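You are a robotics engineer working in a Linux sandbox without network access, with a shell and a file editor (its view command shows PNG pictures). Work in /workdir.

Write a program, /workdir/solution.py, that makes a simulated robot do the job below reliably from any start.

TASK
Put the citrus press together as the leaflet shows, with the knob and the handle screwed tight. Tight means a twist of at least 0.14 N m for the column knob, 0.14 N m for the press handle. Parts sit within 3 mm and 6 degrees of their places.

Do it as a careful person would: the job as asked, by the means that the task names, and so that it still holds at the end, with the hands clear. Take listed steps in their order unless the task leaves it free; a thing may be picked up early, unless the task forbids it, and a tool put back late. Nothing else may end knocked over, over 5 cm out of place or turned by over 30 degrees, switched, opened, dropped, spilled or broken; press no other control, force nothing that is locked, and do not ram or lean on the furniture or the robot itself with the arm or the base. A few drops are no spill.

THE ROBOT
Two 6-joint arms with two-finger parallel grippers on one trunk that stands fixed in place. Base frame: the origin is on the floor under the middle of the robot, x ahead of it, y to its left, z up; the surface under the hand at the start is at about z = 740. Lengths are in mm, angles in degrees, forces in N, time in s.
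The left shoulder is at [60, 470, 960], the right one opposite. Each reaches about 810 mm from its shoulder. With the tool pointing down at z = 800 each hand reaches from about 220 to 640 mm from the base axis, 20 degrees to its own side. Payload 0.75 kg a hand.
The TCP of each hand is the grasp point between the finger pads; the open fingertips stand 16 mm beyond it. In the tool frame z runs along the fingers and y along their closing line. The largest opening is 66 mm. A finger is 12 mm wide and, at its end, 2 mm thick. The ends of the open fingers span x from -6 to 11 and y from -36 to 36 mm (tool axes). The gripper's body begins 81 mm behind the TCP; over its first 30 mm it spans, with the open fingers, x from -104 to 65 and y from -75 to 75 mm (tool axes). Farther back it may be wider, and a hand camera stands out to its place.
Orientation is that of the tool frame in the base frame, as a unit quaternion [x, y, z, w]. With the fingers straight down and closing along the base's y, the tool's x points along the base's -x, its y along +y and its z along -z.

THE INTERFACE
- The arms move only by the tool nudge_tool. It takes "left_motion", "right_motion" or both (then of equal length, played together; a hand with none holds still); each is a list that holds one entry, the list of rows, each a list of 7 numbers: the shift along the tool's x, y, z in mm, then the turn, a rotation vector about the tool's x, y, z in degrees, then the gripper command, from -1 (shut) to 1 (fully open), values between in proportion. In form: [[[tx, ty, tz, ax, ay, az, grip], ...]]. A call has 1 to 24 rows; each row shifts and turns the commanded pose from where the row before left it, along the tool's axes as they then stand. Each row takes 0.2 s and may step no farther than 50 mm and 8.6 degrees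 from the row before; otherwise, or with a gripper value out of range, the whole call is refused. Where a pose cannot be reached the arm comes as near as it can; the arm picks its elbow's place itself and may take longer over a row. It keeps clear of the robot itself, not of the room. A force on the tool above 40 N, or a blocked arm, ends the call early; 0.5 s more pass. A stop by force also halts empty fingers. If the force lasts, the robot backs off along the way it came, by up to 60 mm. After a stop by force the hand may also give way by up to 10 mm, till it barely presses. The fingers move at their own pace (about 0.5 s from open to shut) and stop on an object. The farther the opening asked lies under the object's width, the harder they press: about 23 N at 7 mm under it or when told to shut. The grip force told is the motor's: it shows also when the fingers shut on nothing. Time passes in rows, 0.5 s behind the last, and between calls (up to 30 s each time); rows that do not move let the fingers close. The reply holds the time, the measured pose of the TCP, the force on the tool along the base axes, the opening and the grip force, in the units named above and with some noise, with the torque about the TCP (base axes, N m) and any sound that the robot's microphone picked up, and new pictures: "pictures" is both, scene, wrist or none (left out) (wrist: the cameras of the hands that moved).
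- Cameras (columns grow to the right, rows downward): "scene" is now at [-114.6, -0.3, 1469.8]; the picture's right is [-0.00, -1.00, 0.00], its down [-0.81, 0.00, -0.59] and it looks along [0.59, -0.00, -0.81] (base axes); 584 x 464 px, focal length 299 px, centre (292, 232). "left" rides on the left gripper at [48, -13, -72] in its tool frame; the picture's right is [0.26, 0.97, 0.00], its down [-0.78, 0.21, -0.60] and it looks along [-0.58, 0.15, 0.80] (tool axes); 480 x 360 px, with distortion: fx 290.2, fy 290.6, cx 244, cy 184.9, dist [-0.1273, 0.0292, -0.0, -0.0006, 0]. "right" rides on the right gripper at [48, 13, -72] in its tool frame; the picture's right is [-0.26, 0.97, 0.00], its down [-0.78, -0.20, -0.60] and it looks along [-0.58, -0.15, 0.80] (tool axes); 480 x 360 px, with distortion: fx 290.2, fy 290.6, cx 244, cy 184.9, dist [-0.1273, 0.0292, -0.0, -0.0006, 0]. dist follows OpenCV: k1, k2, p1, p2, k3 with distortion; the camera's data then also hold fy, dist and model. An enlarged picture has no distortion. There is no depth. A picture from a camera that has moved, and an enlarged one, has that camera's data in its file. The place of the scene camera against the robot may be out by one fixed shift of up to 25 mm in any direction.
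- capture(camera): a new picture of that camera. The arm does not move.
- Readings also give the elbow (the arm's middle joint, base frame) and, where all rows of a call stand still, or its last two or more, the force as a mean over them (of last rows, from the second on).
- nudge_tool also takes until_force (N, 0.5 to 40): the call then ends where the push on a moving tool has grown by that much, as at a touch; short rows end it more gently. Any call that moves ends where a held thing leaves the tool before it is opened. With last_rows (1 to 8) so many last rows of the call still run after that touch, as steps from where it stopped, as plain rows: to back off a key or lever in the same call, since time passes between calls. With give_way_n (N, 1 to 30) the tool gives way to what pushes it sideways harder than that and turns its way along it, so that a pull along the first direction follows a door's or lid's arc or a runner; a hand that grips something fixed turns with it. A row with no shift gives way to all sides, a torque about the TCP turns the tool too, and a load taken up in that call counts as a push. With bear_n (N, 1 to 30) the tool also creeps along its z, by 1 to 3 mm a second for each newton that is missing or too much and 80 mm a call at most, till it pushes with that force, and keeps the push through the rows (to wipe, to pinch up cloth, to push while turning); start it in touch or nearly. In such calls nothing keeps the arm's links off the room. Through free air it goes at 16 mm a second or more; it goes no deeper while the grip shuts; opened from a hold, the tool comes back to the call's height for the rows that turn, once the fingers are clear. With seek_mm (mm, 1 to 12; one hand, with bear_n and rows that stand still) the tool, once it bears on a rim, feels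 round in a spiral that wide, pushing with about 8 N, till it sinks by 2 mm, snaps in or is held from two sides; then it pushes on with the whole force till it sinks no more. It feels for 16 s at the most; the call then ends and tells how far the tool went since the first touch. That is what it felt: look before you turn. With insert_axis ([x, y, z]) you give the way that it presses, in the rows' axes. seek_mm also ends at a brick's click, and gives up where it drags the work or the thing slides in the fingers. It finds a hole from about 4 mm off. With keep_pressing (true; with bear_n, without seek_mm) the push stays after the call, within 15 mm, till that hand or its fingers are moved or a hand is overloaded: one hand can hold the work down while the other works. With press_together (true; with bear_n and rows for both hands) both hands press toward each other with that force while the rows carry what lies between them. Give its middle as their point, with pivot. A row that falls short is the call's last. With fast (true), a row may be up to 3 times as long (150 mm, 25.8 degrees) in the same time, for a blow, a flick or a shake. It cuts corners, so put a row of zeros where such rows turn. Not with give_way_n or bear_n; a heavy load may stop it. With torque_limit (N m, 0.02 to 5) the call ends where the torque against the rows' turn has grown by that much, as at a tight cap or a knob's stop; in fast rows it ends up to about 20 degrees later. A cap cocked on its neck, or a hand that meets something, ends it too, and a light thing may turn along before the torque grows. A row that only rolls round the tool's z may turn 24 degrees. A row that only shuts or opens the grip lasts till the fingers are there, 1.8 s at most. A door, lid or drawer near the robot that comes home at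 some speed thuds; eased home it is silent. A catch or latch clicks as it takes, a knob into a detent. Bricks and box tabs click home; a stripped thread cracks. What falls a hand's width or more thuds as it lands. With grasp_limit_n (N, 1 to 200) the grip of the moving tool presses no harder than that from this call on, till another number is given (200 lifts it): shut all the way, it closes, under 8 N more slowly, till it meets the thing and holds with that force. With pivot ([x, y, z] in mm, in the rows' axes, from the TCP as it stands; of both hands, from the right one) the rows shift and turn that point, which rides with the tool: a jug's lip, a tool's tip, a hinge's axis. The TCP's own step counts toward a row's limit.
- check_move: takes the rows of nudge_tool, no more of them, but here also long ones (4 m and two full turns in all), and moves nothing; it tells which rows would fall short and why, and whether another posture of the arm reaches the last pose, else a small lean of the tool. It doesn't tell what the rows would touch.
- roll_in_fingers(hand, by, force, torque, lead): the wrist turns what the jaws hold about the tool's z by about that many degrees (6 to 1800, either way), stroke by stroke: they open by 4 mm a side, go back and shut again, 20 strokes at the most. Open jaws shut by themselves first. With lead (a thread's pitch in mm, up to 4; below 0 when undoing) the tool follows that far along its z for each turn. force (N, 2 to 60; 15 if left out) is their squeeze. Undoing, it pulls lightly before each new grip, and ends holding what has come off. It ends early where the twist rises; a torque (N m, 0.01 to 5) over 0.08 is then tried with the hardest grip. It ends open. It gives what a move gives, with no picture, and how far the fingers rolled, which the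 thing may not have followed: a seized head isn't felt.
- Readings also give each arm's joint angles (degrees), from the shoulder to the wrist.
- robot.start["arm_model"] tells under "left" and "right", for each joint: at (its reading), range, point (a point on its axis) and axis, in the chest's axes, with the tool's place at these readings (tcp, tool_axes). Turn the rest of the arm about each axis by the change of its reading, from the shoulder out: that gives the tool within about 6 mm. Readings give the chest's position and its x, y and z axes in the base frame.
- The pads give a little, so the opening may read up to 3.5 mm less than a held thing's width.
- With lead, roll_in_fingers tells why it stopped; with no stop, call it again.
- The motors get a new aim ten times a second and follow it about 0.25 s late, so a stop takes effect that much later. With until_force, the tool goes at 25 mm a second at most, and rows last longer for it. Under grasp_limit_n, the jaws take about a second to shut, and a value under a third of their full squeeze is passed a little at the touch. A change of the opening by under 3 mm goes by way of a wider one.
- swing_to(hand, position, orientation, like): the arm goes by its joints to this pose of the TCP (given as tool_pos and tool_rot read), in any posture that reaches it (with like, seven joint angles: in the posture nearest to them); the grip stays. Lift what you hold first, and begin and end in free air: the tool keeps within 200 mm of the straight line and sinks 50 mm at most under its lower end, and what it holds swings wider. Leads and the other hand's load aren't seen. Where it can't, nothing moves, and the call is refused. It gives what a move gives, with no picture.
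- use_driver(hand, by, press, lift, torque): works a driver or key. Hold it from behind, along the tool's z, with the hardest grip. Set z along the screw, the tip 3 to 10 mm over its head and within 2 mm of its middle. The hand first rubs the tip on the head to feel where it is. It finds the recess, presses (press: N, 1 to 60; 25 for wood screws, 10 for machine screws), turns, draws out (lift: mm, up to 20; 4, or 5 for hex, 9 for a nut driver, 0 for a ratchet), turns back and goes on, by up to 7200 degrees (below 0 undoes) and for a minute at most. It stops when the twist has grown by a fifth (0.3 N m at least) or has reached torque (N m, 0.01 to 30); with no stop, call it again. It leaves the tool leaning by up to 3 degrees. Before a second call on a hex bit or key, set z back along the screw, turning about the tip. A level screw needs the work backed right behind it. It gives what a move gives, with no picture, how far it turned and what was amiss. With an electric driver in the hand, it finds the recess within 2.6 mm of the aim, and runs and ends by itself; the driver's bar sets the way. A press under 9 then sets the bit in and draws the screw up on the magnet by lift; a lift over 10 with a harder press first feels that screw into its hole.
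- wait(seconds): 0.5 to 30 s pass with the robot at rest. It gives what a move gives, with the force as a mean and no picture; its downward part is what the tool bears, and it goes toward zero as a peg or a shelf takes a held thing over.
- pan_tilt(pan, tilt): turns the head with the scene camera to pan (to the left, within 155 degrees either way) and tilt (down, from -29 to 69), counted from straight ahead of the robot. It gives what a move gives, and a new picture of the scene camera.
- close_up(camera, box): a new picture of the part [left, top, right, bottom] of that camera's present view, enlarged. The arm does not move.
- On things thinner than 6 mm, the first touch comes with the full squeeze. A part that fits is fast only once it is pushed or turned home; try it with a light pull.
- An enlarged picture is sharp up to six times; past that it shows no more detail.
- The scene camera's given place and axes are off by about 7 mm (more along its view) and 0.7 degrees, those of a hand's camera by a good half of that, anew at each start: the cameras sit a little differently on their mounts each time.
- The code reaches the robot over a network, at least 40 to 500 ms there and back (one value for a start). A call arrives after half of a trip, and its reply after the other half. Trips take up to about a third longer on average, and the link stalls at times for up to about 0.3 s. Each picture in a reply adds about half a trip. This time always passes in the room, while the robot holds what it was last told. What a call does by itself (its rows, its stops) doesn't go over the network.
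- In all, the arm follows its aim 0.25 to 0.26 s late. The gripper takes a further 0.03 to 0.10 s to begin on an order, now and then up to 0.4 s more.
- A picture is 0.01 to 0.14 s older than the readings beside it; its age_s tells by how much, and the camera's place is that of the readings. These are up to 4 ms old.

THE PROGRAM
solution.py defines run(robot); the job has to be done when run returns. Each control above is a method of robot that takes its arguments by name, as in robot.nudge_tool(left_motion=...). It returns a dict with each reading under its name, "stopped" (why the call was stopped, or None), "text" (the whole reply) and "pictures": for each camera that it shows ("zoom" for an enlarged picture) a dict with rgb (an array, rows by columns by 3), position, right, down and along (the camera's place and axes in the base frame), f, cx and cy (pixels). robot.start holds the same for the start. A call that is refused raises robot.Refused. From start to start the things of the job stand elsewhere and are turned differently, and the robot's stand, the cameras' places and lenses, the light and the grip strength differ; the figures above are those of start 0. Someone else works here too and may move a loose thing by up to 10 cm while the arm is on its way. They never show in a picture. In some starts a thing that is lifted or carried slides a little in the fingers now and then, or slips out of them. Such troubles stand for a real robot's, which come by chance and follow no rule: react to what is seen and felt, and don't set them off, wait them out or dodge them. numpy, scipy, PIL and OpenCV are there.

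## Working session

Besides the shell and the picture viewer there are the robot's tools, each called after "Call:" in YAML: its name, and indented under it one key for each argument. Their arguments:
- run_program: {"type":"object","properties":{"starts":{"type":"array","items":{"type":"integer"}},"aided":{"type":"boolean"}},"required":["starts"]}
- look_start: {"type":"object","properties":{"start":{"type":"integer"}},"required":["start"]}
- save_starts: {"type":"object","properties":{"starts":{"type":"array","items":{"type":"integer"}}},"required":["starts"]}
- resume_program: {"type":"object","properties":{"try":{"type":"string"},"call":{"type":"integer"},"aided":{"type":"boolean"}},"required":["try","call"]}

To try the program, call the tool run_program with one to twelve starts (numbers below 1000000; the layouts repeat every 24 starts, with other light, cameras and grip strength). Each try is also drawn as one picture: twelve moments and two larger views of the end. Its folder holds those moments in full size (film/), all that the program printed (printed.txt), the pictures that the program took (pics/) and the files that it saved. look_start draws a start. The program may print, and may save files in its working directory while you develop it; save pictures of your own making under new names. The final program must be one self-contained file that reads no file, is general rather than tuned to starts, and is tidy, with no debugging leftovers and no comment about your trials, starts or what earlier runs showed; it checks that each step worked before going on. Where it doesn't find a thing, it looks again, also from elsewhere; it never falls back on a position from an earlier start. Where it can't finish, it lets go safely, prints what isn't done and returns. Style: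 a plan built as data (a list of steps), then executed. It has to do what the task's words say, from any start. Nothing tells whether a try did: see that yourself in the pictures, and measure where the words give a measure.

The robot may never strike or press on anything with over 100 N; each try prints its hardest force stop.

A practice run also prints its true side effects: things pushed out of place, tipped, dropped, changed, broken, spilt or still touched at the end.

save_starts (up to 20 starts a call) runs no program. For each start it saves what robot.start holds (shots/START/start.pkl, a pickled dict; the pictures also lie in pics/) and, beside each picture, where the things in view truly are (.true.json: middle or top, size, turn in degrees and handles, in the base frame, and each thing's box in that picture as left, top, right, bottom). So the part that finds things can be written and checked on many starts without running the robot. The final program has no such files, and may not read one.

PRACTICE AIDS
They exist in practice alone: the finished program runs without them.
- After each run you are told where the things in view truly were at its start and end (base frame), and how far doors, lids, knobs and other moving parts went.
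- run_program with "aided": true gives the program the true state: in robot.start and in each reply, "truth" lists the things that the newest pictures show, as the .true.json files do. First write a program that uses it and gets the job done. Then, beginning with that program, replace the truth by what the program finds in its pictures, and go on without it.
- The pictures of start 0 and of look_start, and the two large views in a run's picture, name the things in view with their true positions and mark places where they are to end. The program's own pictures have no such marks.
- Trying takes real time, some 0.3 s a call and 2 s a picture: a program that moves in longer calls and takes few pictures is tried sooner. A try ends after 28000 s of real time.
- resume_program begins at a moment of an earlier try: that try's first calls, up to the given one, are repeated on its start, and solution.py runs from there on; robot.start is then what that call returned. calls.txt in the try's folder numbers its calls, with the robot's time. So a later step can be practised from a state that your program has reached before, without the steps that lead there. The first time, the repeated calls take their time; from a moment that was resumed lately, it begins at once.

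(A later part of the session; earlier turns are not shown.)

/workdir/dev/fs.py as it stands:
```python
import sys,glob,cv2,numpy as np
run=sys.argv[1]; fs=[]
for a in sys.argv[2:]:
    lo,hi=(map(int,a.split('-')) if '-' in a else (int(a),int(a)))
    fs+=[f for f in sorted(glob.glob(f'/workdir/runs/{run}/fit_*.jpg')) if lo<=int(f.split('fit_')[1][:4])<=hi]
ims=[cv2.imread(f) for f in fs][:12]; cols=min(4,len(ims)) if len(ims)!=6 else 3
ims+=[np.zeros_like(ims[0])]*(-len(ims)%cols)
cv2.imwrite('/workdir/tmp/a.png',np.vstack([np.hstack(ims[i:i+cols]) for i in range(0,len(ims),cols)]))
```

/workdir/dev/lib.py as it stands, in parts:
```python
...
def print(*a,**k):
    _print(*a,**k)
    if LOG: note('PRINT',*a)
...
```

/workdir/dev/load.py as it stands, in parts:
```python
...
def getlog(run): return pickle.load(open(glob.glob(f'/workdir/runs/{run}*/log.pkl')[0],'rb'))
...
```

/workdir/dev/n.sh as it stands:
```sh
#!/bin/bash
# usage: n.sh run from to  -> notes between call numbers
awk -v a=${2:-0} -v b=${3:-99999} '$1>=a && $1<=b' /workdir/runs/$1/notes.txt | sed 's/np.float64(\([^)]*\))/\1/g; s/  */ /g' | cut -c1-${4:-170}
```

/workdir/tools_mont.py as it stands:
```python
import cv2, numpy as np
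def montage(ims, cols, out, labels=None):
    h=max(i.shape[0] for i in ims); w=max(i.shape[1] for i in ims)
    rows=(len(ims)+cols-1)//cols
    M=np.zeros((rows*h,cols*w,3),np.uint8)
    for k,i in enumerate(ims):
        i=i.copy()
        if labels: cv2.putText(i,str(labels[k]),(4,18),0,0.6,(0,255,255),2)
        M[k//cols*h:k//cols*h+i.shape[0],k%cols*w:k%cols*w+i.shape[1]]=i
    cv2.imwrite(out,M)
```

```bash
cd /workdir; for s in 0 1 3 5 9 14; do tail -1 runs/025_start$s/notes.txt; done; for s in 0 1; do n=$(grep "PLAN knob" runs/025_start$s/notes.txt | head -1 | cut -d' ' -f1); dev/n.sh 025_start$s $((n-8)) | head -42; echo; done
```

```text
1083 2033s END cpu 209 real 1651
1235 2048s END cpu 181 real 1711
1159 2251s END cpu 195 real 1838
1187 1935s END cpu 185 real 1628
1349 2756s END cpu 293 real 2210
172 520s END cpu 360 real 763
623 1176s base 0.6 [ 0.8 -0.6 0. -0. -0. -0. ]
623 1176s survey leaf61 base73 peg 81 dryi91 hand89 knob66 missing [] cpu 147 real 1096
629 1187s again knob 0.33
629 1187s refit knob [49] like 41/54
631 1196s PLAN knob R54w33 0.6 [ 58.7 53.1 81.8 -62.1 66.9 129.3]
637 1206s refit knob [56] like 61/0
637 1206s approach moved [-0.1 0.4 0.2]
642 1217s at grip [-0.1 -0.3 0.3 -0.1 -0.1 -0.2]
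643 1218s gap 32.2 33
644 1221s slide [1. 1.4 0. ]
645 1223s slide [0.7 0.8 0.5]
648 1225s refit knob [49] like 54/0
648 1225s refit knob [50, 17, 49, 48, 17, 16, 26, 30, 50] like 55/0
648 1225s in hand [-0.8 -0.3 2.2 0.2 1.9 0.4]
648 1225s bring [ 47. 40.6 51.3 -11.8 32.8 13.5] [ 47. 40.7 46.6 -10.6 37.3 12. ]
658 1246s sight knob [ 0.3 -0.9 28.6 -1.7 3. 0. ] moved [ 0.2 0.3 -1.6 7.7] [0.4 0.1 0. 0.1] like 0/58/46 26/24/30
663 1251s sight knob [ 0. -0.4 21. -0.6 -0.2 -0. ] moved [-0.1 -0.3 -0.1 3.3] [ 0.2 -0.2 -0.1 0.1] like 0/53/33 24/25/20
664 1254s aim [ 0.9 0.6 -0.6]
665 1257s entry [0.1 0.4 4.9]
669 1258s sight knob [ 0.1 -0.2 8.1 -1.4 0.8 0. ] moved [ 0.4 -0.3 -0.3 2.7] [ 0.1 0. -0.2 0.1] like 0/35/36 8/19/15
675 1266s sight knob [ 0.1 -0.6 7.7 -1.8 0.9 0. ] moved [ 0.2 0.6 -0.1 2.1] [0.2 0.2 0.3 0.1] like 32/55 15/18
684 1283s base 0.6 [ 0.6 -0.1 0. -0. -0. 0.1]
684 1283s survey leaf61 base73 peg 81 dryi91 hand89 missing [] cpu 156 real 1175
691 1297s refit knob [47, 49] like 36/41
693 1297s sight knob [ 0.1 -1.5 7.7 -2.2 -0.2 0. ] moved [-0.2 0.1 0.3 4.1] [ 0.9 -0.6 -0.2 0.1] like 37/49 16/24
693 1297s STATE knob_on
696 1308s PLAN knob L54w33 60.0 [ 47.7 35.6 60.3 -35. 39.3 45.4]
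703 1321s refit knob [52] like 54/0
703 1321s approach moved [-0.5 -0.5 0.2]
710 1331s sight knob [ 0.3 0.7 8.1 0.9 -0.9 0. ] moved [0.4 0. 0.3 2.1] [-0.2 0.7 0.1 0.1] like 0/55/46 7/13/16
710 1331s PRINT With the knob: the knob does not look as it should.
721 1352s base 0.6 [ 0.6 0.1 0. -0. -0. -0. ]
721 1352s survey leaf61 base73 peg 81 dryi91 hand89 missing [] cpu 161 real 1218
728 1367s refit knob [48, 48] like 34/49
730 1367s sight knob [ 0.2 -1.1 7.3 -2.3 0. -0. ] moved [-0. 0.2 0. 0.7] [ 1.1 -0.4 -0. 0.1] like 36/52 17/24
730 1367s STATE knob_on
733 1378s PLAN knob L54w33 60.0 [ 47.7 35.6 60.3 -34.8 39.2 45.3]
740 1391s refit knob [48] like 50/0
740 1391s approach moved [-0.8 -0.1 0.3]
747 1401s sight knob [ 0.2 0.8 7.5 0.9 -1. -0. ] moved [ 0.5 -0.5 0.3 1.9] [-0.7 0.5 0.3 0.1] like 0/50/51 7/14/17
747 1401s PRINT With the knob: the knob does not look as it should.
758 1422s base 0.59 [ 0.3 -0. 0. -0. -0. -0. ]

632 1035s base 0.61 [0.7 0.4 0. 0. 0. 0.3]
632 1035s survey leaf64 base73 peg 79 dryi56 hand87 knob60 missing [] cpu 117 real 983
638 1044s again knob 0.38
638 1044s refit knob [51, 53] like 50/53
640 1048s PLAN knob R48w33 0.1 [ 1.5 28. 142.3 -33.6 -40.1 6.4]
648 1059s refit knob [59] like 57/51
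648 1059s approach moved [ 0.6 -0.2 0.2]
650 1064s at grip [-0.6 0.6 0.2 0.1 -0.2 -0.2]
651 1065s gap 32.0 33
652 1067s slide [ 0.8 -0.2 -0. ]
653 1069s slide [ 1.9 -0.1 -0.5]
656 1070s refit knob [49] like 31/30
656 1070s refit knob [49, 35, 50, 50, 24, 41, 25, 50, 49] like 24/30
656 1070s in hand [ 0.9 0.9 -0.7 -0.6 -0.1 -1.4]
656 1070s bring [44.5 25.7 72.1 -1.6 33.9 2.1] [44.6 25.2 68.4 -1.5 38.2 1.9]
667 1092s sight knob [-0.8 -0.7 26.7 -1.4 -0.6 0. ] moved [-0. -0. 0. 7.1] [-0.1 -0.4 0.1 0. ] like 17/23/25 24/23/21
672 1096s sight knob [-0.6 0.3 18.2 0.1 -0.1 -0. ] moved [-0.5 0.2 -0.1 4. ] [ 0.1 -0.2 0.1 0.1] like 0/22/39 20/27/22
673 1098s aim [-0.9 0.3 0.5]
674 1101s entry [-0. 0.3 5. ]
678 1102s sight knob [ 0.3 -1.4 7.8 -0.4 -0.8 -0. ] moved [ 0.4 -0.5 0.1 6. ] [ 0.1 -1.4 0. 0.1] like 4/17/25 7/8/12
684 1108s sight knob [ 0.2 -1.1 7.5 -2.1 0.1 -0. ] moved [ 0.1 -0.6 -0.6 3. ] [ 0. -0.1 -0.2 0.1] like 34/29 19/12
684 1108s STATE knob_on
689 1122s PLAN knob R48w33 75.0 [ 36.9 29.4 66.7 33.3 46. -48.1]
695 1130s refit knob [49] like 42/42
695 1130s approach moved [0.3 0.9 0.1]
702 1138s sight knob [ 0.2 -0.6 7.5 -0.8 -1.4 -0. ] moved [ 0.1 -0. -0.2 1.2] [-0. 0.7 -0.1 0.1] like 46/27/37 15/7/24
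708 1154s stroke 14 32.9 [ 1.7 -0.2 1.4] [ 0.5 -0.1 0.3]
715 1171s stroke 14 32.8 [ 0.9 -0.4 -0.6] [ 0.3 -0.1 0.3]
722 1189s stroke 14 32.3 [ 0.5 -0.4 -0. ] [0.3 0. 0.3]
731 1210s stroke 14 32.3 [ 1. -0.3 0.9] [0.4 0. 0.3]
738 1227s stroke 14 32.4 [ 0. -0.7 0. ] [0.3 0. 0.3]
745 1235s sight knob [ 0.2 -0.5 6.8 -0.9 -1.3 -0. ] moved [-0.3 -0.2 -0.6 0.4] [-0.2 -0.2 0.1 0.1] like 28/35/23 14/6/21
745 1235s PRINT With the knob: the knob does not look as it should.
756 1253s base 0.6 [-0.3 -1.7 0. 0. 0. -0.2]
756 1253s survey leaf64 base73 peg 79 dryi56 hand87 missing [] cpu 130 real 1145
763 1265s refit knob [47, 47] like 43/45
765 1265s sight knob [ 0.2 -2.4 6.9 -2.3 -0.4 -0. ] moved [-0.1 -0.2 0.4 3.3] [ 0.3 -1.7 -0.8 0.1] like 39/35 16/21
765 1265s STATE knob_on
768 1274s PLAN knob R48w33 75.0 [ 36.9 29.2 67.1 33.6 45.6 -48.3]
774 1282s refit knob [47] like 39/42
774 1282s approach moved [ 0.6 0.6 -0.1]
781 1291s sight knob [ 0.2 -0.8 6.4 -0.2 -2.2 -0. ] moved [-0.2 -0.8 -0.2 1.7] [-0.1 0.6 0.2 0.1] like 51/23/27 14/7/20
```

```bash
cd /workdir && python3 dev/fs.py 025_start1 667 678 702 745 
```

```text
(no output)
```

View /workdir/tmp/a.png

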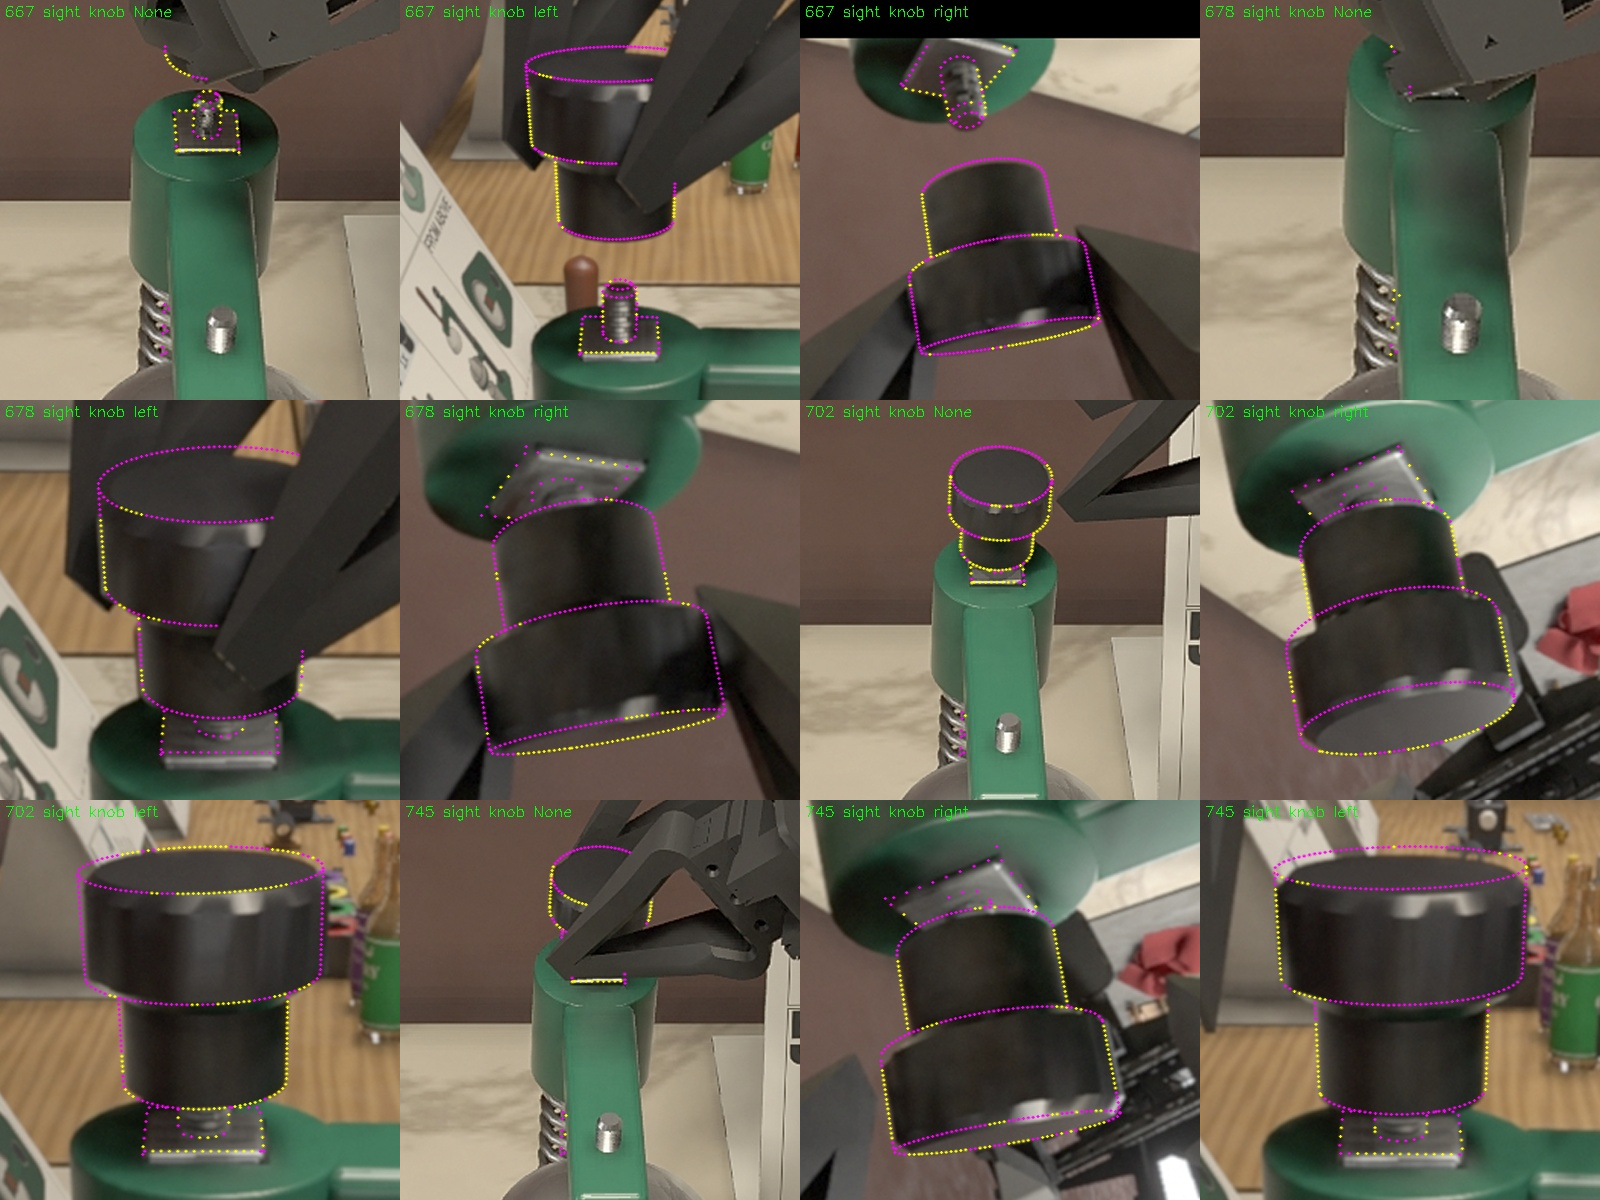

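```bash
cd /workdir && g(){ grep -n "$2" runs/025_start$1/notes.txt | head -1 | cut -d: -f1; }; p(){ n=$(g $1 "$2"); echo "== start $1"; sed -n "$((n-$3)),$((n+$4))p" runs/025_start$1/notes.txt | sed 's/  */ /g' | cut -c1-160; }; p 0 "cup is not" 6 8; p 5 "bracket or its" 8 22; p 9 "out of reach" 8 10; p 14 "no free way" 4 1; p 9 "PLAN funnel" 0 9
```

```text
== start 0
169 361s base 0.69 [ 1.8 0.7 0.1 0. 0. -0.2]
169 361s survey leaf61 base73 peg 81 dryi91 hand89 brac88 head74 funn70T37 stra82 cup78 spri55 knob66 missing [] cpu 69 real 394
176 376s refit cup [72] like 66/73
179 385s PLAN cup L30w57 0.3 [ 48.6 49.5 71.2 31.7 69.4 -115.6]
186 399s refit cup [7] like 9/5
186 399s approach moved [-0.9 -2.8 0.3]
186 399s PRINT With the cup: the cup is not where it was.
193 411s base 0.69 [ 0.2 0.1 0.1 0. 0. -0. ]
193 411s gone cup 0.0 0.78
193 411s survey leaf61 base73 peg 81 dryi91 hand89 brac88 head74 funn70T37 stra82 spri55 knob66 cup80 missing [] cpu 74 real 427
200 426s refit cup [76] like 70/76
203 435s PLAN cup L24w57 0.3 [ 64.1 49. 70.4 -12.4 38.5 -152.2]
211 451s refit cup [64] like 70/24
211 451s approach moved [-0.1 0.3 0.4]
215 460s at grip [-0.1 0.9 0.3 -0.1 0.1 -0. ]
== start 5
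254 452s at grip [-1. 0.2 0.4 -0. -0.1 -0. ]
255 453s gap 40.9 42
256 455s slide [ 0.7 -0.6 1. ]
257 457s slide [-1. -0.6 -1.4]
260 458s refit bracket [62] like 29/62
260 458s in hand [ 0.1 0.4 -0.4 -0. -0.1 -0.2]
260 458s bring [ 53.9 40.9 81.6 -66.1 55.3 107.4] [ 53.9 28.9 67.5 -53.9 68.7 81.8]
271 480s sight bracket [ 1.5 2.2 172.7 3.3 1.7 1.1] moved [ 1.5 -2.9 -0.7 4. ] [0.8 0.2 0.6 0.2] like 10/14/6 33/63/3
271 480s PRINT With the bracket: the bracket or its place does not look as it should.
272 482s slide [-0.4 0.6 -1.1]
275 483s refit bracket [26] like 15/13
275 483s refit bracket [44, 41, 59, 18, 6, 10, 58, 21, 23] like 30/67
275 483s in hand [ 0.8 0.9 1.6 -3.8 -8.4 2. ]
277 491s PRINT With the bracket: the hand has no room to put the bracket down.
280 492s refit bracket [57] like 39/65
280 492s in hand [ 0.2 0.4 0. -0.2 -0. -0. ]
280 492s bring [ 33.4 41.5 101.1 -31. 75.2 154.2] [ 33.4 33.7 101.9 -30.3 81.2 150.6]
287 503s refit bracket [60] like 42/57
287 503s in hand [ 1.4 -0.4 -0.4 0.5 -4.2 -0.3]
299 521s base 0.68 [0.6 0.4 0.2 0.1 0.1 0. ]
299 521s survey leaf65 base68 peg 78 dryi58 hand87 brac85 head72 funn81 stra85 spri59 knob66 missing [] cpu 67 real 509
305 530s refit bracket [83] like 83/77
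307 534s PLAN bracket L54w42 0.9 [ 38.6 44.5 102.1 -40.1 78.2 154.3]
314 545s refit bracket [68] like 57/62
314 545s approach moved [ 0.2 0.1 -0.2]
316 550s at grip [-0.1 -0.9 0.5 0. 0. -0.1]
317 552s gap 40.6 42
318 554s slide [-1.5 2.2 -1.4]
319 556s slide [-1.6 1.4 -1.9]
322 557s refit bracket [62] like 48/70
322 557s in hand [ 0.3 -0.9 0.1 0.1 -0. 0.4]
== start 9
547 1098s slide [-0.1 0.4 3.5]
553 1104s sight strainer [ 0.2 0.8 0.4 -0.1 -0.3 0. ] moved [ 0.1 -0.8 -0.6 0.9] [-0.1 -1.1 0. 0.1] like 58/41 68/49
553 1104s STATE strainer_on
562 1123s base 0.67 [ 0.3 0.1 0. 0. -0. 0. ]
562 1123s survey leaf62 base73 peg 73 dryi58 hand82 head74 knob61 spri49 missing [] cpu 130 real 1043
568 1136s again spring 0.68
568 1136s refit spring [66, 67, 61, 64, 64, 63, 61, 63, 62, 61, 66, 64, 61, 59, 64, 64] like 60/61
570 1153s PLAN spring L36w35 0.0 [ 28.2 48.8 74.8 -43.9 55.3 101.3]
572 1159s PRINT With the spring: the left arm stopped: out of reach.
578 1165s base 0.66 [-0.4 -0. 0. 0. -0. -0. ]
578 1165s gone spring 0.32 0.49
578 1165s survey leaf62 base73 peg 73 dryi58 hand82 head74 knob61 missing ['spring'] cpu 167 real 1101
584 1203s search spring 380 0 0.11
589 1215s search spring 560 0 0.14
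595 1229s search spring 380 -200 0.11
600 1240s search spring 560 -200 0.15
608 1261s search spring 380 200 0.14
613 1272s search spring 560 200 0.14
621 1296s search spring 380 -400 0.14
== start 14
102 188s base 0.69 [ 0.2 -0.3 0.1 0. 0. 0. ]
102 188s survey leaf61 base70 peg 80 dryi90 hand62T90 brac86 head65 slee80 funn79 stra81 cup74 spri57 knob48 missing [] cpu 59 real 259
103 188s refit sleeve [81, 80, 65, 65, 70, 82] like 75
103 188s PLAN sleeve L120w36 0.0 [ 22.9 32.7 139.9 56.4 -56.5 -7.2]
104 221s PRINT With the sleeve: there is no free way for the arm.
108 238s base 0.69 [ 0. -0. 0.1 0. 0. 0. ]
== start 9
459 929s PLAN funnel R54w3 0.0 [ 21.3 40.1 103. 57.2 70.4 -141.1]
466 941s refit funnel [71] like 38/61
466 941s approach moved [-0.6 -0.1 0.4]
468 947s at grip [0.2 1. 0.1 0. 0. 0.2]
469 948s gap 3.8 2.6
470 951s slide [-0.9 -0.8 -0.9]
471 954s slide [-0.3 -0. -1.7]
474 955s refit funnel [63] like 46/53
474 955s in hand [ 2.5 2.2 -3.7 -0.9 -0.6 -2.2]
474 955s bring [ 54.5 47.3 68.6 61.2 31.4 -78.8] [ 54.5 43.2 66.6 53.2 34.8 -69.4]
```

```bash
cd /workdir && dev/n.sh 025_start9 621 760 | head -50; dev/n.sh 025_start9 474 510; dev/n.sh 025_start14 0 104; cd dev; cat > t30.py <<'E'
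from load import *
L=getlog('025_start9')
for i in range(569,574):
    n,k,r=L[i]; print(i,n,{a:(np.round(b,1) if a in('like','position') else len(b[0]) if 'motion' in a else b) for a,b in k.items() if a!='orientation'},r.get('left_joint angles'),r.get('left_tool_pos'))
print(L[572][2]['text'][:500])
L=getlog('025_start5'); last=None
for i in range(240,300):
    n,k,r=L[i]
    t=[t for t in r.get('truth',[]) if t['name']=='ring bracket']
    print(i,n,r.get('left_joint angles'),r.get('left_finger_gap'),r.get('left_finger_force'),[(x['centre'],x['yaw'],x['tilt']) for x in t]) if 254<i<277 else 0
E
python3 t30.py; python3 fs.py 025_start5 260 271 275 287
```

```text
621 1296s search spring 380 -400 0.14
626 1304s search spring 560 -400 0.12
633 1322s search spring 380 400 0.16
638 1332s search spring 560 400 0.61
647 1354s again spring 0.63
647 1354s refit spring [66, 64, 63, 61, 63, 61, 64, 66, 60, 66, 63, 62, 65, 65, 62, 61] like 50/63
649 1371s PLAN spring L36w35 0.0 [ 4.8 50.3 71.7 42. 58.7 -102.5]
655 1380s refit spring [53] like 37/51
655 1380s approach moved [-0.1 1.1 0.3]
659 1391s at grip [ 0.3 0.1 -0.3 0. 0.1 0.1]
660 1392s gap 33.6 35.4
661 1395s slide [-1. 0.1 -1.8]
662 1397s slide [ 1.6 -0.8 1. ]
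665 1399s refit spring [42] like 31/42
665 1399s refit spring [44, 31, 38, 33, 25, 45, 36, 48, 45, 42, 45, 50, 55, 51, 47, 41] like 33/45
665 1399s in hand [ 1.7 -0.5 -0.5 104.5 -0.6 145. ]
665 1399s bring [ 43.1 26.5 87.1 -27. 37.4 44.9] [ 43.1 20.9 67.5 -18.4 60.8 32.1]
676 1428s sight spring [ -3.7 -0.2 143.3 -0.4 0. 0. ] moved [-0.2 1.1 0.6 1. ] [-1.5 -0.2 0.1 0.1] like 38/41/32 60/63/0
681 1434s sight spring [ 0.4 -0.3 129.2 0.2 0.1 0. ] moved [ 0.1 -0.2 -0.5 1.8] [-0.3 0. -0.3 0.1] like 36/38/37 63/51/7
682 1438s aim [ 1.4 -0.9 0.9]
683 1441s entry [-0.3 -0.6 -1.8]
687 1442s sight spring [ 0.6 -0.4 112.3 -0.5 0.2 -0. ] moved [-0.1 0.1 -0.2 0.8] [ 0. -0.1 -0.6 0.2] like 30/43/38 48/49/14
688 1447s slide [ 0.3 0.6 -0.8]
689 1450s slide [-0.2 0.4 -0.9]
690 1452s slide [0.6 0.2 4.2]
696 1459s sight spring [-0.3 0.2 2.1 0.2 1.3 -0. ] moved [-1. 0.4 0.6 1.4] [ 0.3 0.9 -0.2 0.1] like 45/44 19/28
696 1459s STATE spring_on
706 1481s base 0.6 [-1.3 0.9 0. 0. -0. 0. ]
706 1481s survey leaf62 base73 peg 73 dryi58 hand82 head74 knob61 missing [] cpu 222 real 1328
712 1491s refit head [73] like 71/71
714 1496s PLAN head L48w22 0.0 [ 12.2 25. 142.3 49.5 -38.9 -13.1]
722 1509s refit head [63] like 60/48
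722 1509s approach moved [ 0.3 0.2 -0.1]
727 1521s at grip [-0.7 0.1 -0.5 -0.2 -0. 0.1]
728 1523s gap 23.5 22
729 1525s slide [-0.9 -0.7 -1.9]
730 1528s slide [-0.5 -0.9 -1.2]
733 1529s refit head [43] like 20/40
733 1529s refit head [44, 16, 22, 16, 12, 26, 26, 38, 33] like 22/46
733 1529s in hand [-0.3 -0.4 0.2 -0.4 -0.2 0.5]
733 1529s bring [ 53.7 18. 92.1 -51.3 50.3 82.1] [ 53.7 14.7 83. -44.7 58.6 70.7]
748 1563s sight head [-1.8 0. 67.5 -0.1 -0.2 -0.2] moved [ 0.5 0.8 -0.7 0.3] [-1.4 0.1 -0.6 0.1] like 35/50/22 17/41/0
753 1569s sight head [ 0.2 0.1 51.2 -0.7 -0.1 0.1] moved [ 0. 0.1 -0. 0.2] [-0.3 0.5 -0. 0.1] like 34/49/20 18/29/0
754 1573s aim [ 1.2 0.3 -2. ]
755 1576s entry [ 0.1 -0.6 -1.1]
759 1577s sight head [ 0.1 0.2 36.7 -0.3 0. 0.2] moved [0.2 0.3 0.1 0.2] [ 0.1 0.1 -0. 0.1] like 34/52/18 21/22/0
760 1582s slide [ 0.3 -0.6 3.3]
474 955s refit funnel [63] like 46/53
474 955s in hand [ 2.5 2.2 -3.7 -0.9 -0.6 -2.2]
474 955s bring [ 54.5 47.3 68.6 61.2 31.4 -78.8] [ 54.5 43.2 66.6 53.2 34.8 -69.4]
479 965s sight funnel [-2.9 2.3 42. 0.3 -0.3 0. ] moved [ 1.2 -1. 0.3 0.2] [-1.2 1. 1. 0.1] like 41/13 26/17
483 970s sight funnel [-1. 0.3 20.8 0.1 -0.3 0. ] moved [-0.4 0.2 -0.1 0.1] [-0.1 0. 0.2 0. ] like 41/24 31/13
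484 974s aim [1.1 0.7 2. ]
485 976s entry [-0.2 -2. -2.5]
488 978s sight funnel [ 0.3 1.3 3.5 0.3 -0.1 -0. ] moved [ 0.1 -0. -0.2 0.2] [ 0. -0.2 0.2 0.1] like 45/26 22/10
489 981s slide [-0.4 -0.4 2. ]
494 988s sight funnel [ 0.3 0.4 -0.6 -0.2 0.2 -0. ] moved [ 0.6 -0.6 0.3 0.5] [ 0.7 -0.7 -0.2 0.1] like 72 50
494 988s STATE funnel_on
501 999s base 0.66 [ 0. -0. 0. 0. -0. 0.]
501 999s survey leaf62 base73 peg 73 dryi58 hand82 head74 stra83 knob61 spri49 missing [] cpu 119 real 955
507 1013s refit strainer [85] like 67/69
509 1020s PLAN strainer R42w46 1.8 [ 56.8 50.9 80.6 -61.8 31.4 94. ]
98 174s calibration {'left': 9, 'right': 9} 18
102 188s base 0.69 [ 0.2 -0.3 0.1 0. 0. 0. ]
102 188s survey leaf61 base70 peg 80 dryi90 hand62T90 brac86 head65 slee80 funn79 stra81 cup74 spri57 knob48 missing [] cpu 59 real 259
103 188s refit sleeve [81, 80, 65, 65, 70, 82] like 75
103 188s PLAN sleeve L120w36 0.0 [ 22.9 32.7 139.9 56.4 -56.5 -7.2]
104 221s PRINT With the sleeve: there is no free way for the arm.
569 nudge_tool {'left_motion': 20} [-22.8, -27.0, 0.0, 109.1, -2.6, 94.4, -6.1] [264.9, 565.8, 1096.9]
570 swing_to {'hand': 'left', 'position': array([ 256.2,  565.7, 1101.4]), 'like': array([-23.6, -29.2,   0. , 109.8,  -2.6,  94.7,  -6.2])} [-23.5, -27.9, 0.0, 109.5, -2.6, 94.6, -6.1] [260.5, 566.8, 1097.9]
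571 nudge_tool {'grasp_limit_n': 200, 'left_motion': 1} [-23.5, -28.2, 0.0, 109.7, -2.6, 94.6, -6.1] [259.1, 566.1, 1098.3]
572 nudge_tool {'left_motion': 20} [-33.9, -56.1, 0.0, 100.9, -3.0, 89.8, -4.9] [168.8, 555.7, 1249.7]
573 nudge_tool {'left_motion': 11} [-23.9, -27.7, 0.0, 108.0, -2.7, 94.5, -6.1] [264.1, 570.5, 1105.1]
t: 1158.9
left_tool_pos: [168.8, 555.7, 1249.7]
left_tool_rot: [-0.241, 0.89, 0.151, 0.356]
left_wrist_force: [-3.4, -0.8, -11.8]
left_ft_torque: [-0.13, 0.31, 0.13]
left_finger_gap: 55.6
left_finger_force: 0.0
left_joint angles: [-33.9, -56.1, 0.0, 100.9, -3.0, 89.8, -4.9]
left_elbow: [-122.8, 349.8, 1179.9]
left hand out of reach, approached as far as the arm can: row 11 (row 11: the arm can't take that pose from this posture; short by 22.0 mm and 2.0 degrees)
right_tool_pos: [243.0, -557.8, 1
255 nudge_tool [20.9, 32.2, 0.0, 143.3, -8.5, -48.1, 0.8] 40.9 33.5 [([378.0, 360.0, 754.0], -131.0, 0)]
256 nudge_tool [20.8, 25.2, 0.0, 144.8, -9.4, -43.0, 1.8] 40.9 32.9 [([379.0, 359.0, 783.0], -131.0, 0)]
257 nudge_tool [21.1, 18.7, 0.0, 145.8, -9.8, -37.1, 2.7] 40.9 32.8 [([377.0, 359.0, 808.0], -131.0, 0)]
258 wait [21.1, 18.7, 0.0, 145.7, -9.8, -37.1, 2.7] 40.9 32.9 [([378.0, 359.0, 808.0], -131.0, 0)]
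259 capture None None None [([378.0, 359.0, 808.0], -131.0, 0)]
260 close_up None None None [([378.0, 359.0, 808.0], -131.0, 0)]
261 nudge_tool [27.0, 11.1, 0.0, 101.1, -42.2, -11.9, 35.3] 40.6 33.4 [([543.0, 225.0, 1054.0], -137.0, 29)]
262 swing_to [27.2, 12.3, 0.0, 100.9, -41.9, 14.2, 34.7] 40.6 33.2 [([529.0, 283.0, 998.0], -125.0, 11)]
263 nudge_tool [54.5, 27.9, 0.0, 66.9, -57.0, 70.0, 82.4] 40.6 33.0 [([450.0, 114.0, 1037.0], -88.0, 10)]
264 swing_to [54.3, 28.4, 0.0, 68.0, -56.9, 70.2, 82.7] 40.6 33.1 [([449.0, 117.0, 1026.0], -88.0, 9)]
265 nudge_tool [54.2, 28.6, 0.0, 68.0, -56.8, 70.1, 82.6] 40.6 33.3 [([450.0, 118.0, 1023.0], -88.0, 9)]
266 swing_to [54.2, 28.7, 0.0, 68.0, -56.8, 70.1, 82.6] 40.6 32.9 [([450.0, 118.0, 1023.0], -88.0, 9)]
267 nudge_tool [54.2, 28.7, 0.0, 68.0, -56.8, 70.1, 82.6] 40.6 33.7 [([450.0, 118.0, 1023.0], -88.0, 9)]
268 wait [54.2, 28.7, 0.0, 68.0, -56.8, 70.1, 82.6] 40.6 33.1 [([450.0, 118.0, 1023.0], -88.0, 9)]
269 close_up None None None [([450.0, 118.0, 1023.0], -88.0, 9)]
270 close_up None None None [([450.0, 118.0, 1023.0], -88.0, 9)]
271 capture None None None [([450.0, 118.0, 1023.0], -88.0, 9)]
272 nudge_tool [54.2, 28.7, 0.0, 67.6, -56.7, 70.7, 82.0] 40.6 32.9 [([450.0, 119.0, 1025.0], -87.0, 9)]
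273 wait [54.2, 28.7, 0.0, 67.6, -56.7, 70.7, 82.0] 40.6 32.5 [([450.0, 119.0, 1026.0], -87.0, 9)]
274 capture None None None [([450.0, 119.0, 1026.0], -87.0, 9)]
275 close_up None None None [([450.0, 119.0, 1026.0], -87.0, 9)]
276 nudge_tool [54.2, 28.6, 0.0, 67.4, -56.7, 70.7, 82.0] 40.6 32.4 [([450.0, 118.0, 1027.0], -87.0, 9)]
```

View /workdir/tmp/a.png

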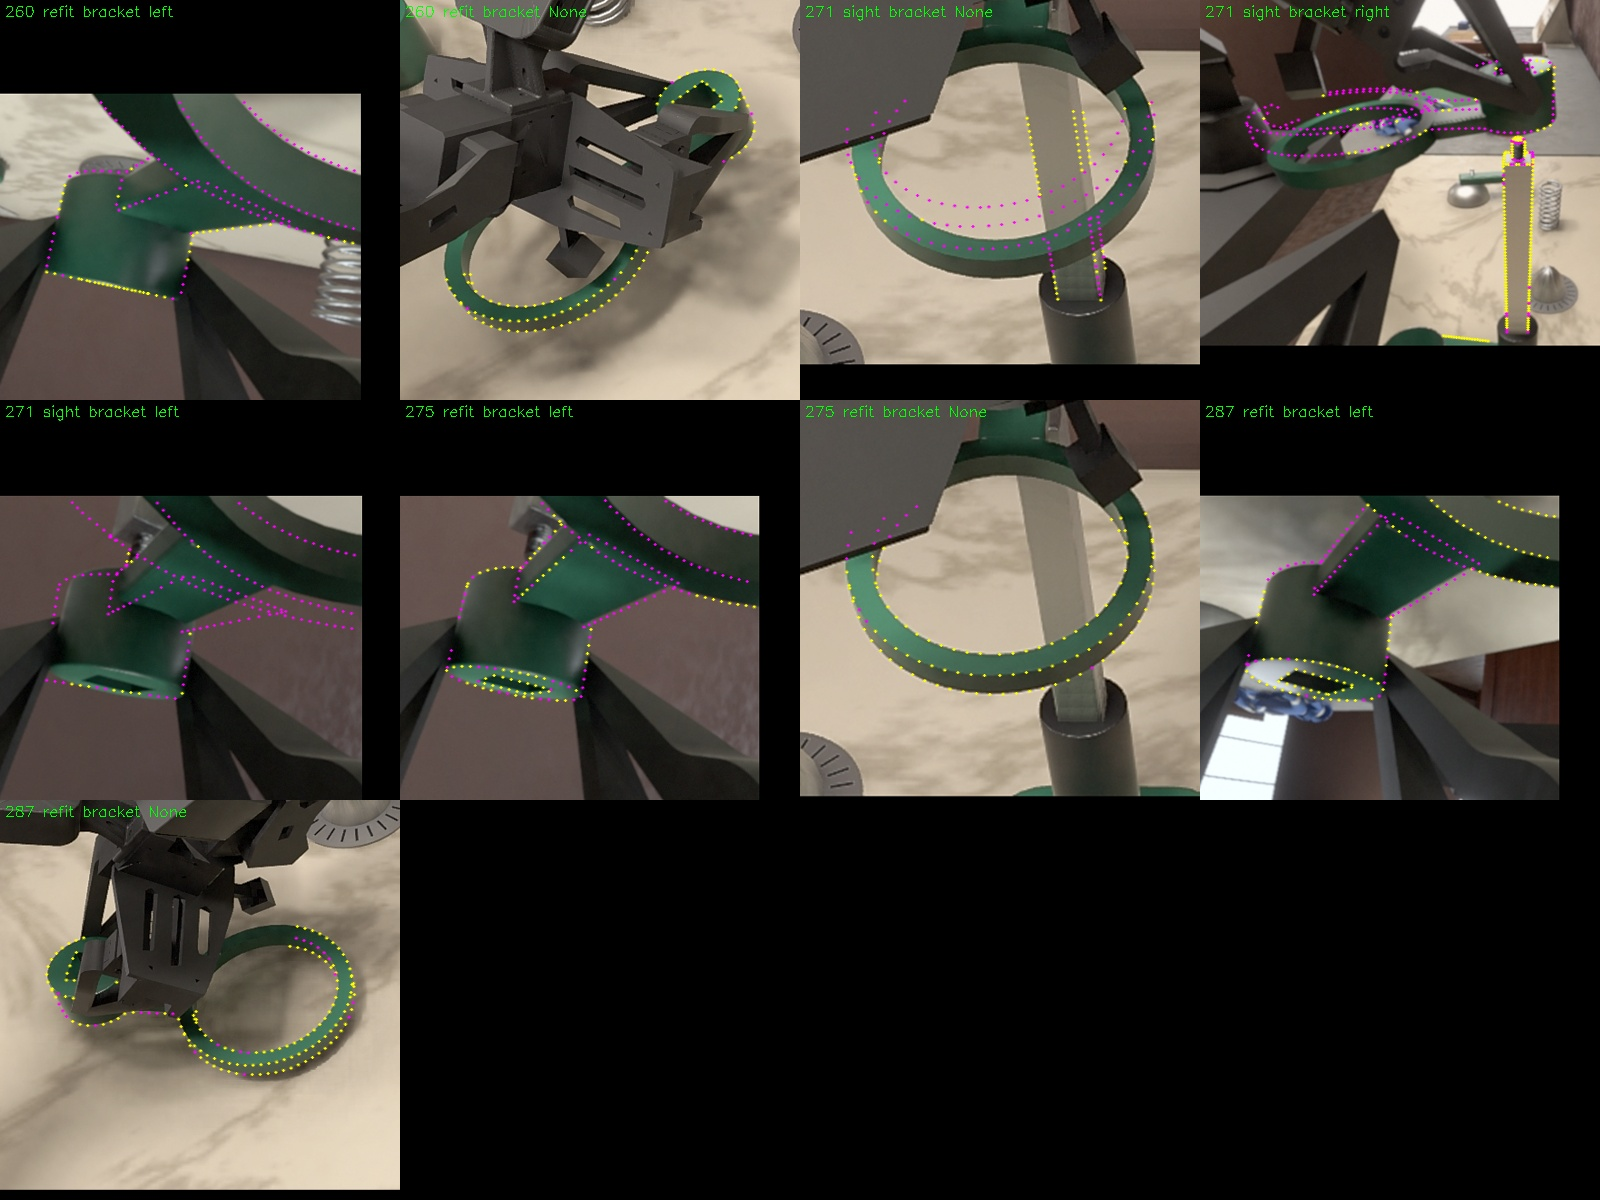

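```bash
cd /workdir; ls; wc -l src/* dev/*; cat build.sh
```

```text
build.sh
dev
pics
runs
shots
solution.py
src
start0
tmp
tools_mont.py
    95 src/00_head.py
    66 src/10_chain.py
   227 src/20_view.py
   137 src/30_shape.py
    70 src/35_parts.py
   126 src/40_fit.py
   209 src/45_find.py
   195 src/50_rig.py
   313 src/55_plan.py
   178 src/60_bench.py
   324 src/70_work.py
    41 src/75_job.py
     1 dev/all26.sh
     1 dev/allp.sh
    41 dev/ba0.py
    85 dev/devtools.py
     4 dev/ds.py
     5 dev/ed.py
    42 dev/exp1.py
    25 dev/exp10.py
    14 dev/exp11.py
     9 dev/exp12.py
    14 dev/exp2.py
    27 dev/exp3.py
    47 dev/exp4.py
    45 dev/exp5.py
    12 dev/exp6.py
    11 dev/exp7.py
    13 dev/exp8.py
     5 dev/exp9.py
    26 dev/expbase.py
    17 dev/fing.py
    46 dev/fit0.py
     8 dev/fs.py
     4 dev/full.py
    39 dev/geo.py
    34 dev/geo2.py
    22 dev/geo3.py
    44 dev/kin0.py
    23 dev/lag.py
  2066 dev/lib.py
    41 dev/load.py
     3 dev/n.sh
    43 dev/obs0.py
    37 dev/plan0.py
    20 dev/plan1.py
    11 dev/plot.py
   101 dev/reg0.py
     7 dev/res.py
     3 dev/res.sh
    45 dev/shapefit.py
    11 dev/t1.py
    39 dev/t10.py
    11 dev/t11.py
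     6 dev/t12.py
    12 dev/t13.py
    14 dev/t14.py
    22 dev/t15.py
    17 dev/t16.py
     8 dev/t17.py
     9 dev/t18.py
    11 dev/t19.py
    19 dev/t2.py
     7 dev/t20.py
     9 dev/t21.py
    36 dev/t22.py
    14 dev/t23.py
    18 dev/t24.py
    13 dev/t25.py
    12 dev/t26.py
    13 dev/t27.py
     4 dev/t3.py
    10 dev/t30.py
     2 dev/t4.py
     8 dev/t5.py
    16 dev/t6.py
    20 dev/t7.py
    13 dev/t8.py
    31 dev/t9.py
    15 dev/vis.py
  5442 total
#!/bin/bash
# usage: build.sh [experiment file]   -> solution.py ; always refreshes dev/lib.py
cd /workdir; cat src/*.py dev/devtools.py > dev/lib.py
if [ -n "$1" ]; then cat dev/lib.py "$1" > solution.py; else cat src/*.py > solution.py; fi
```

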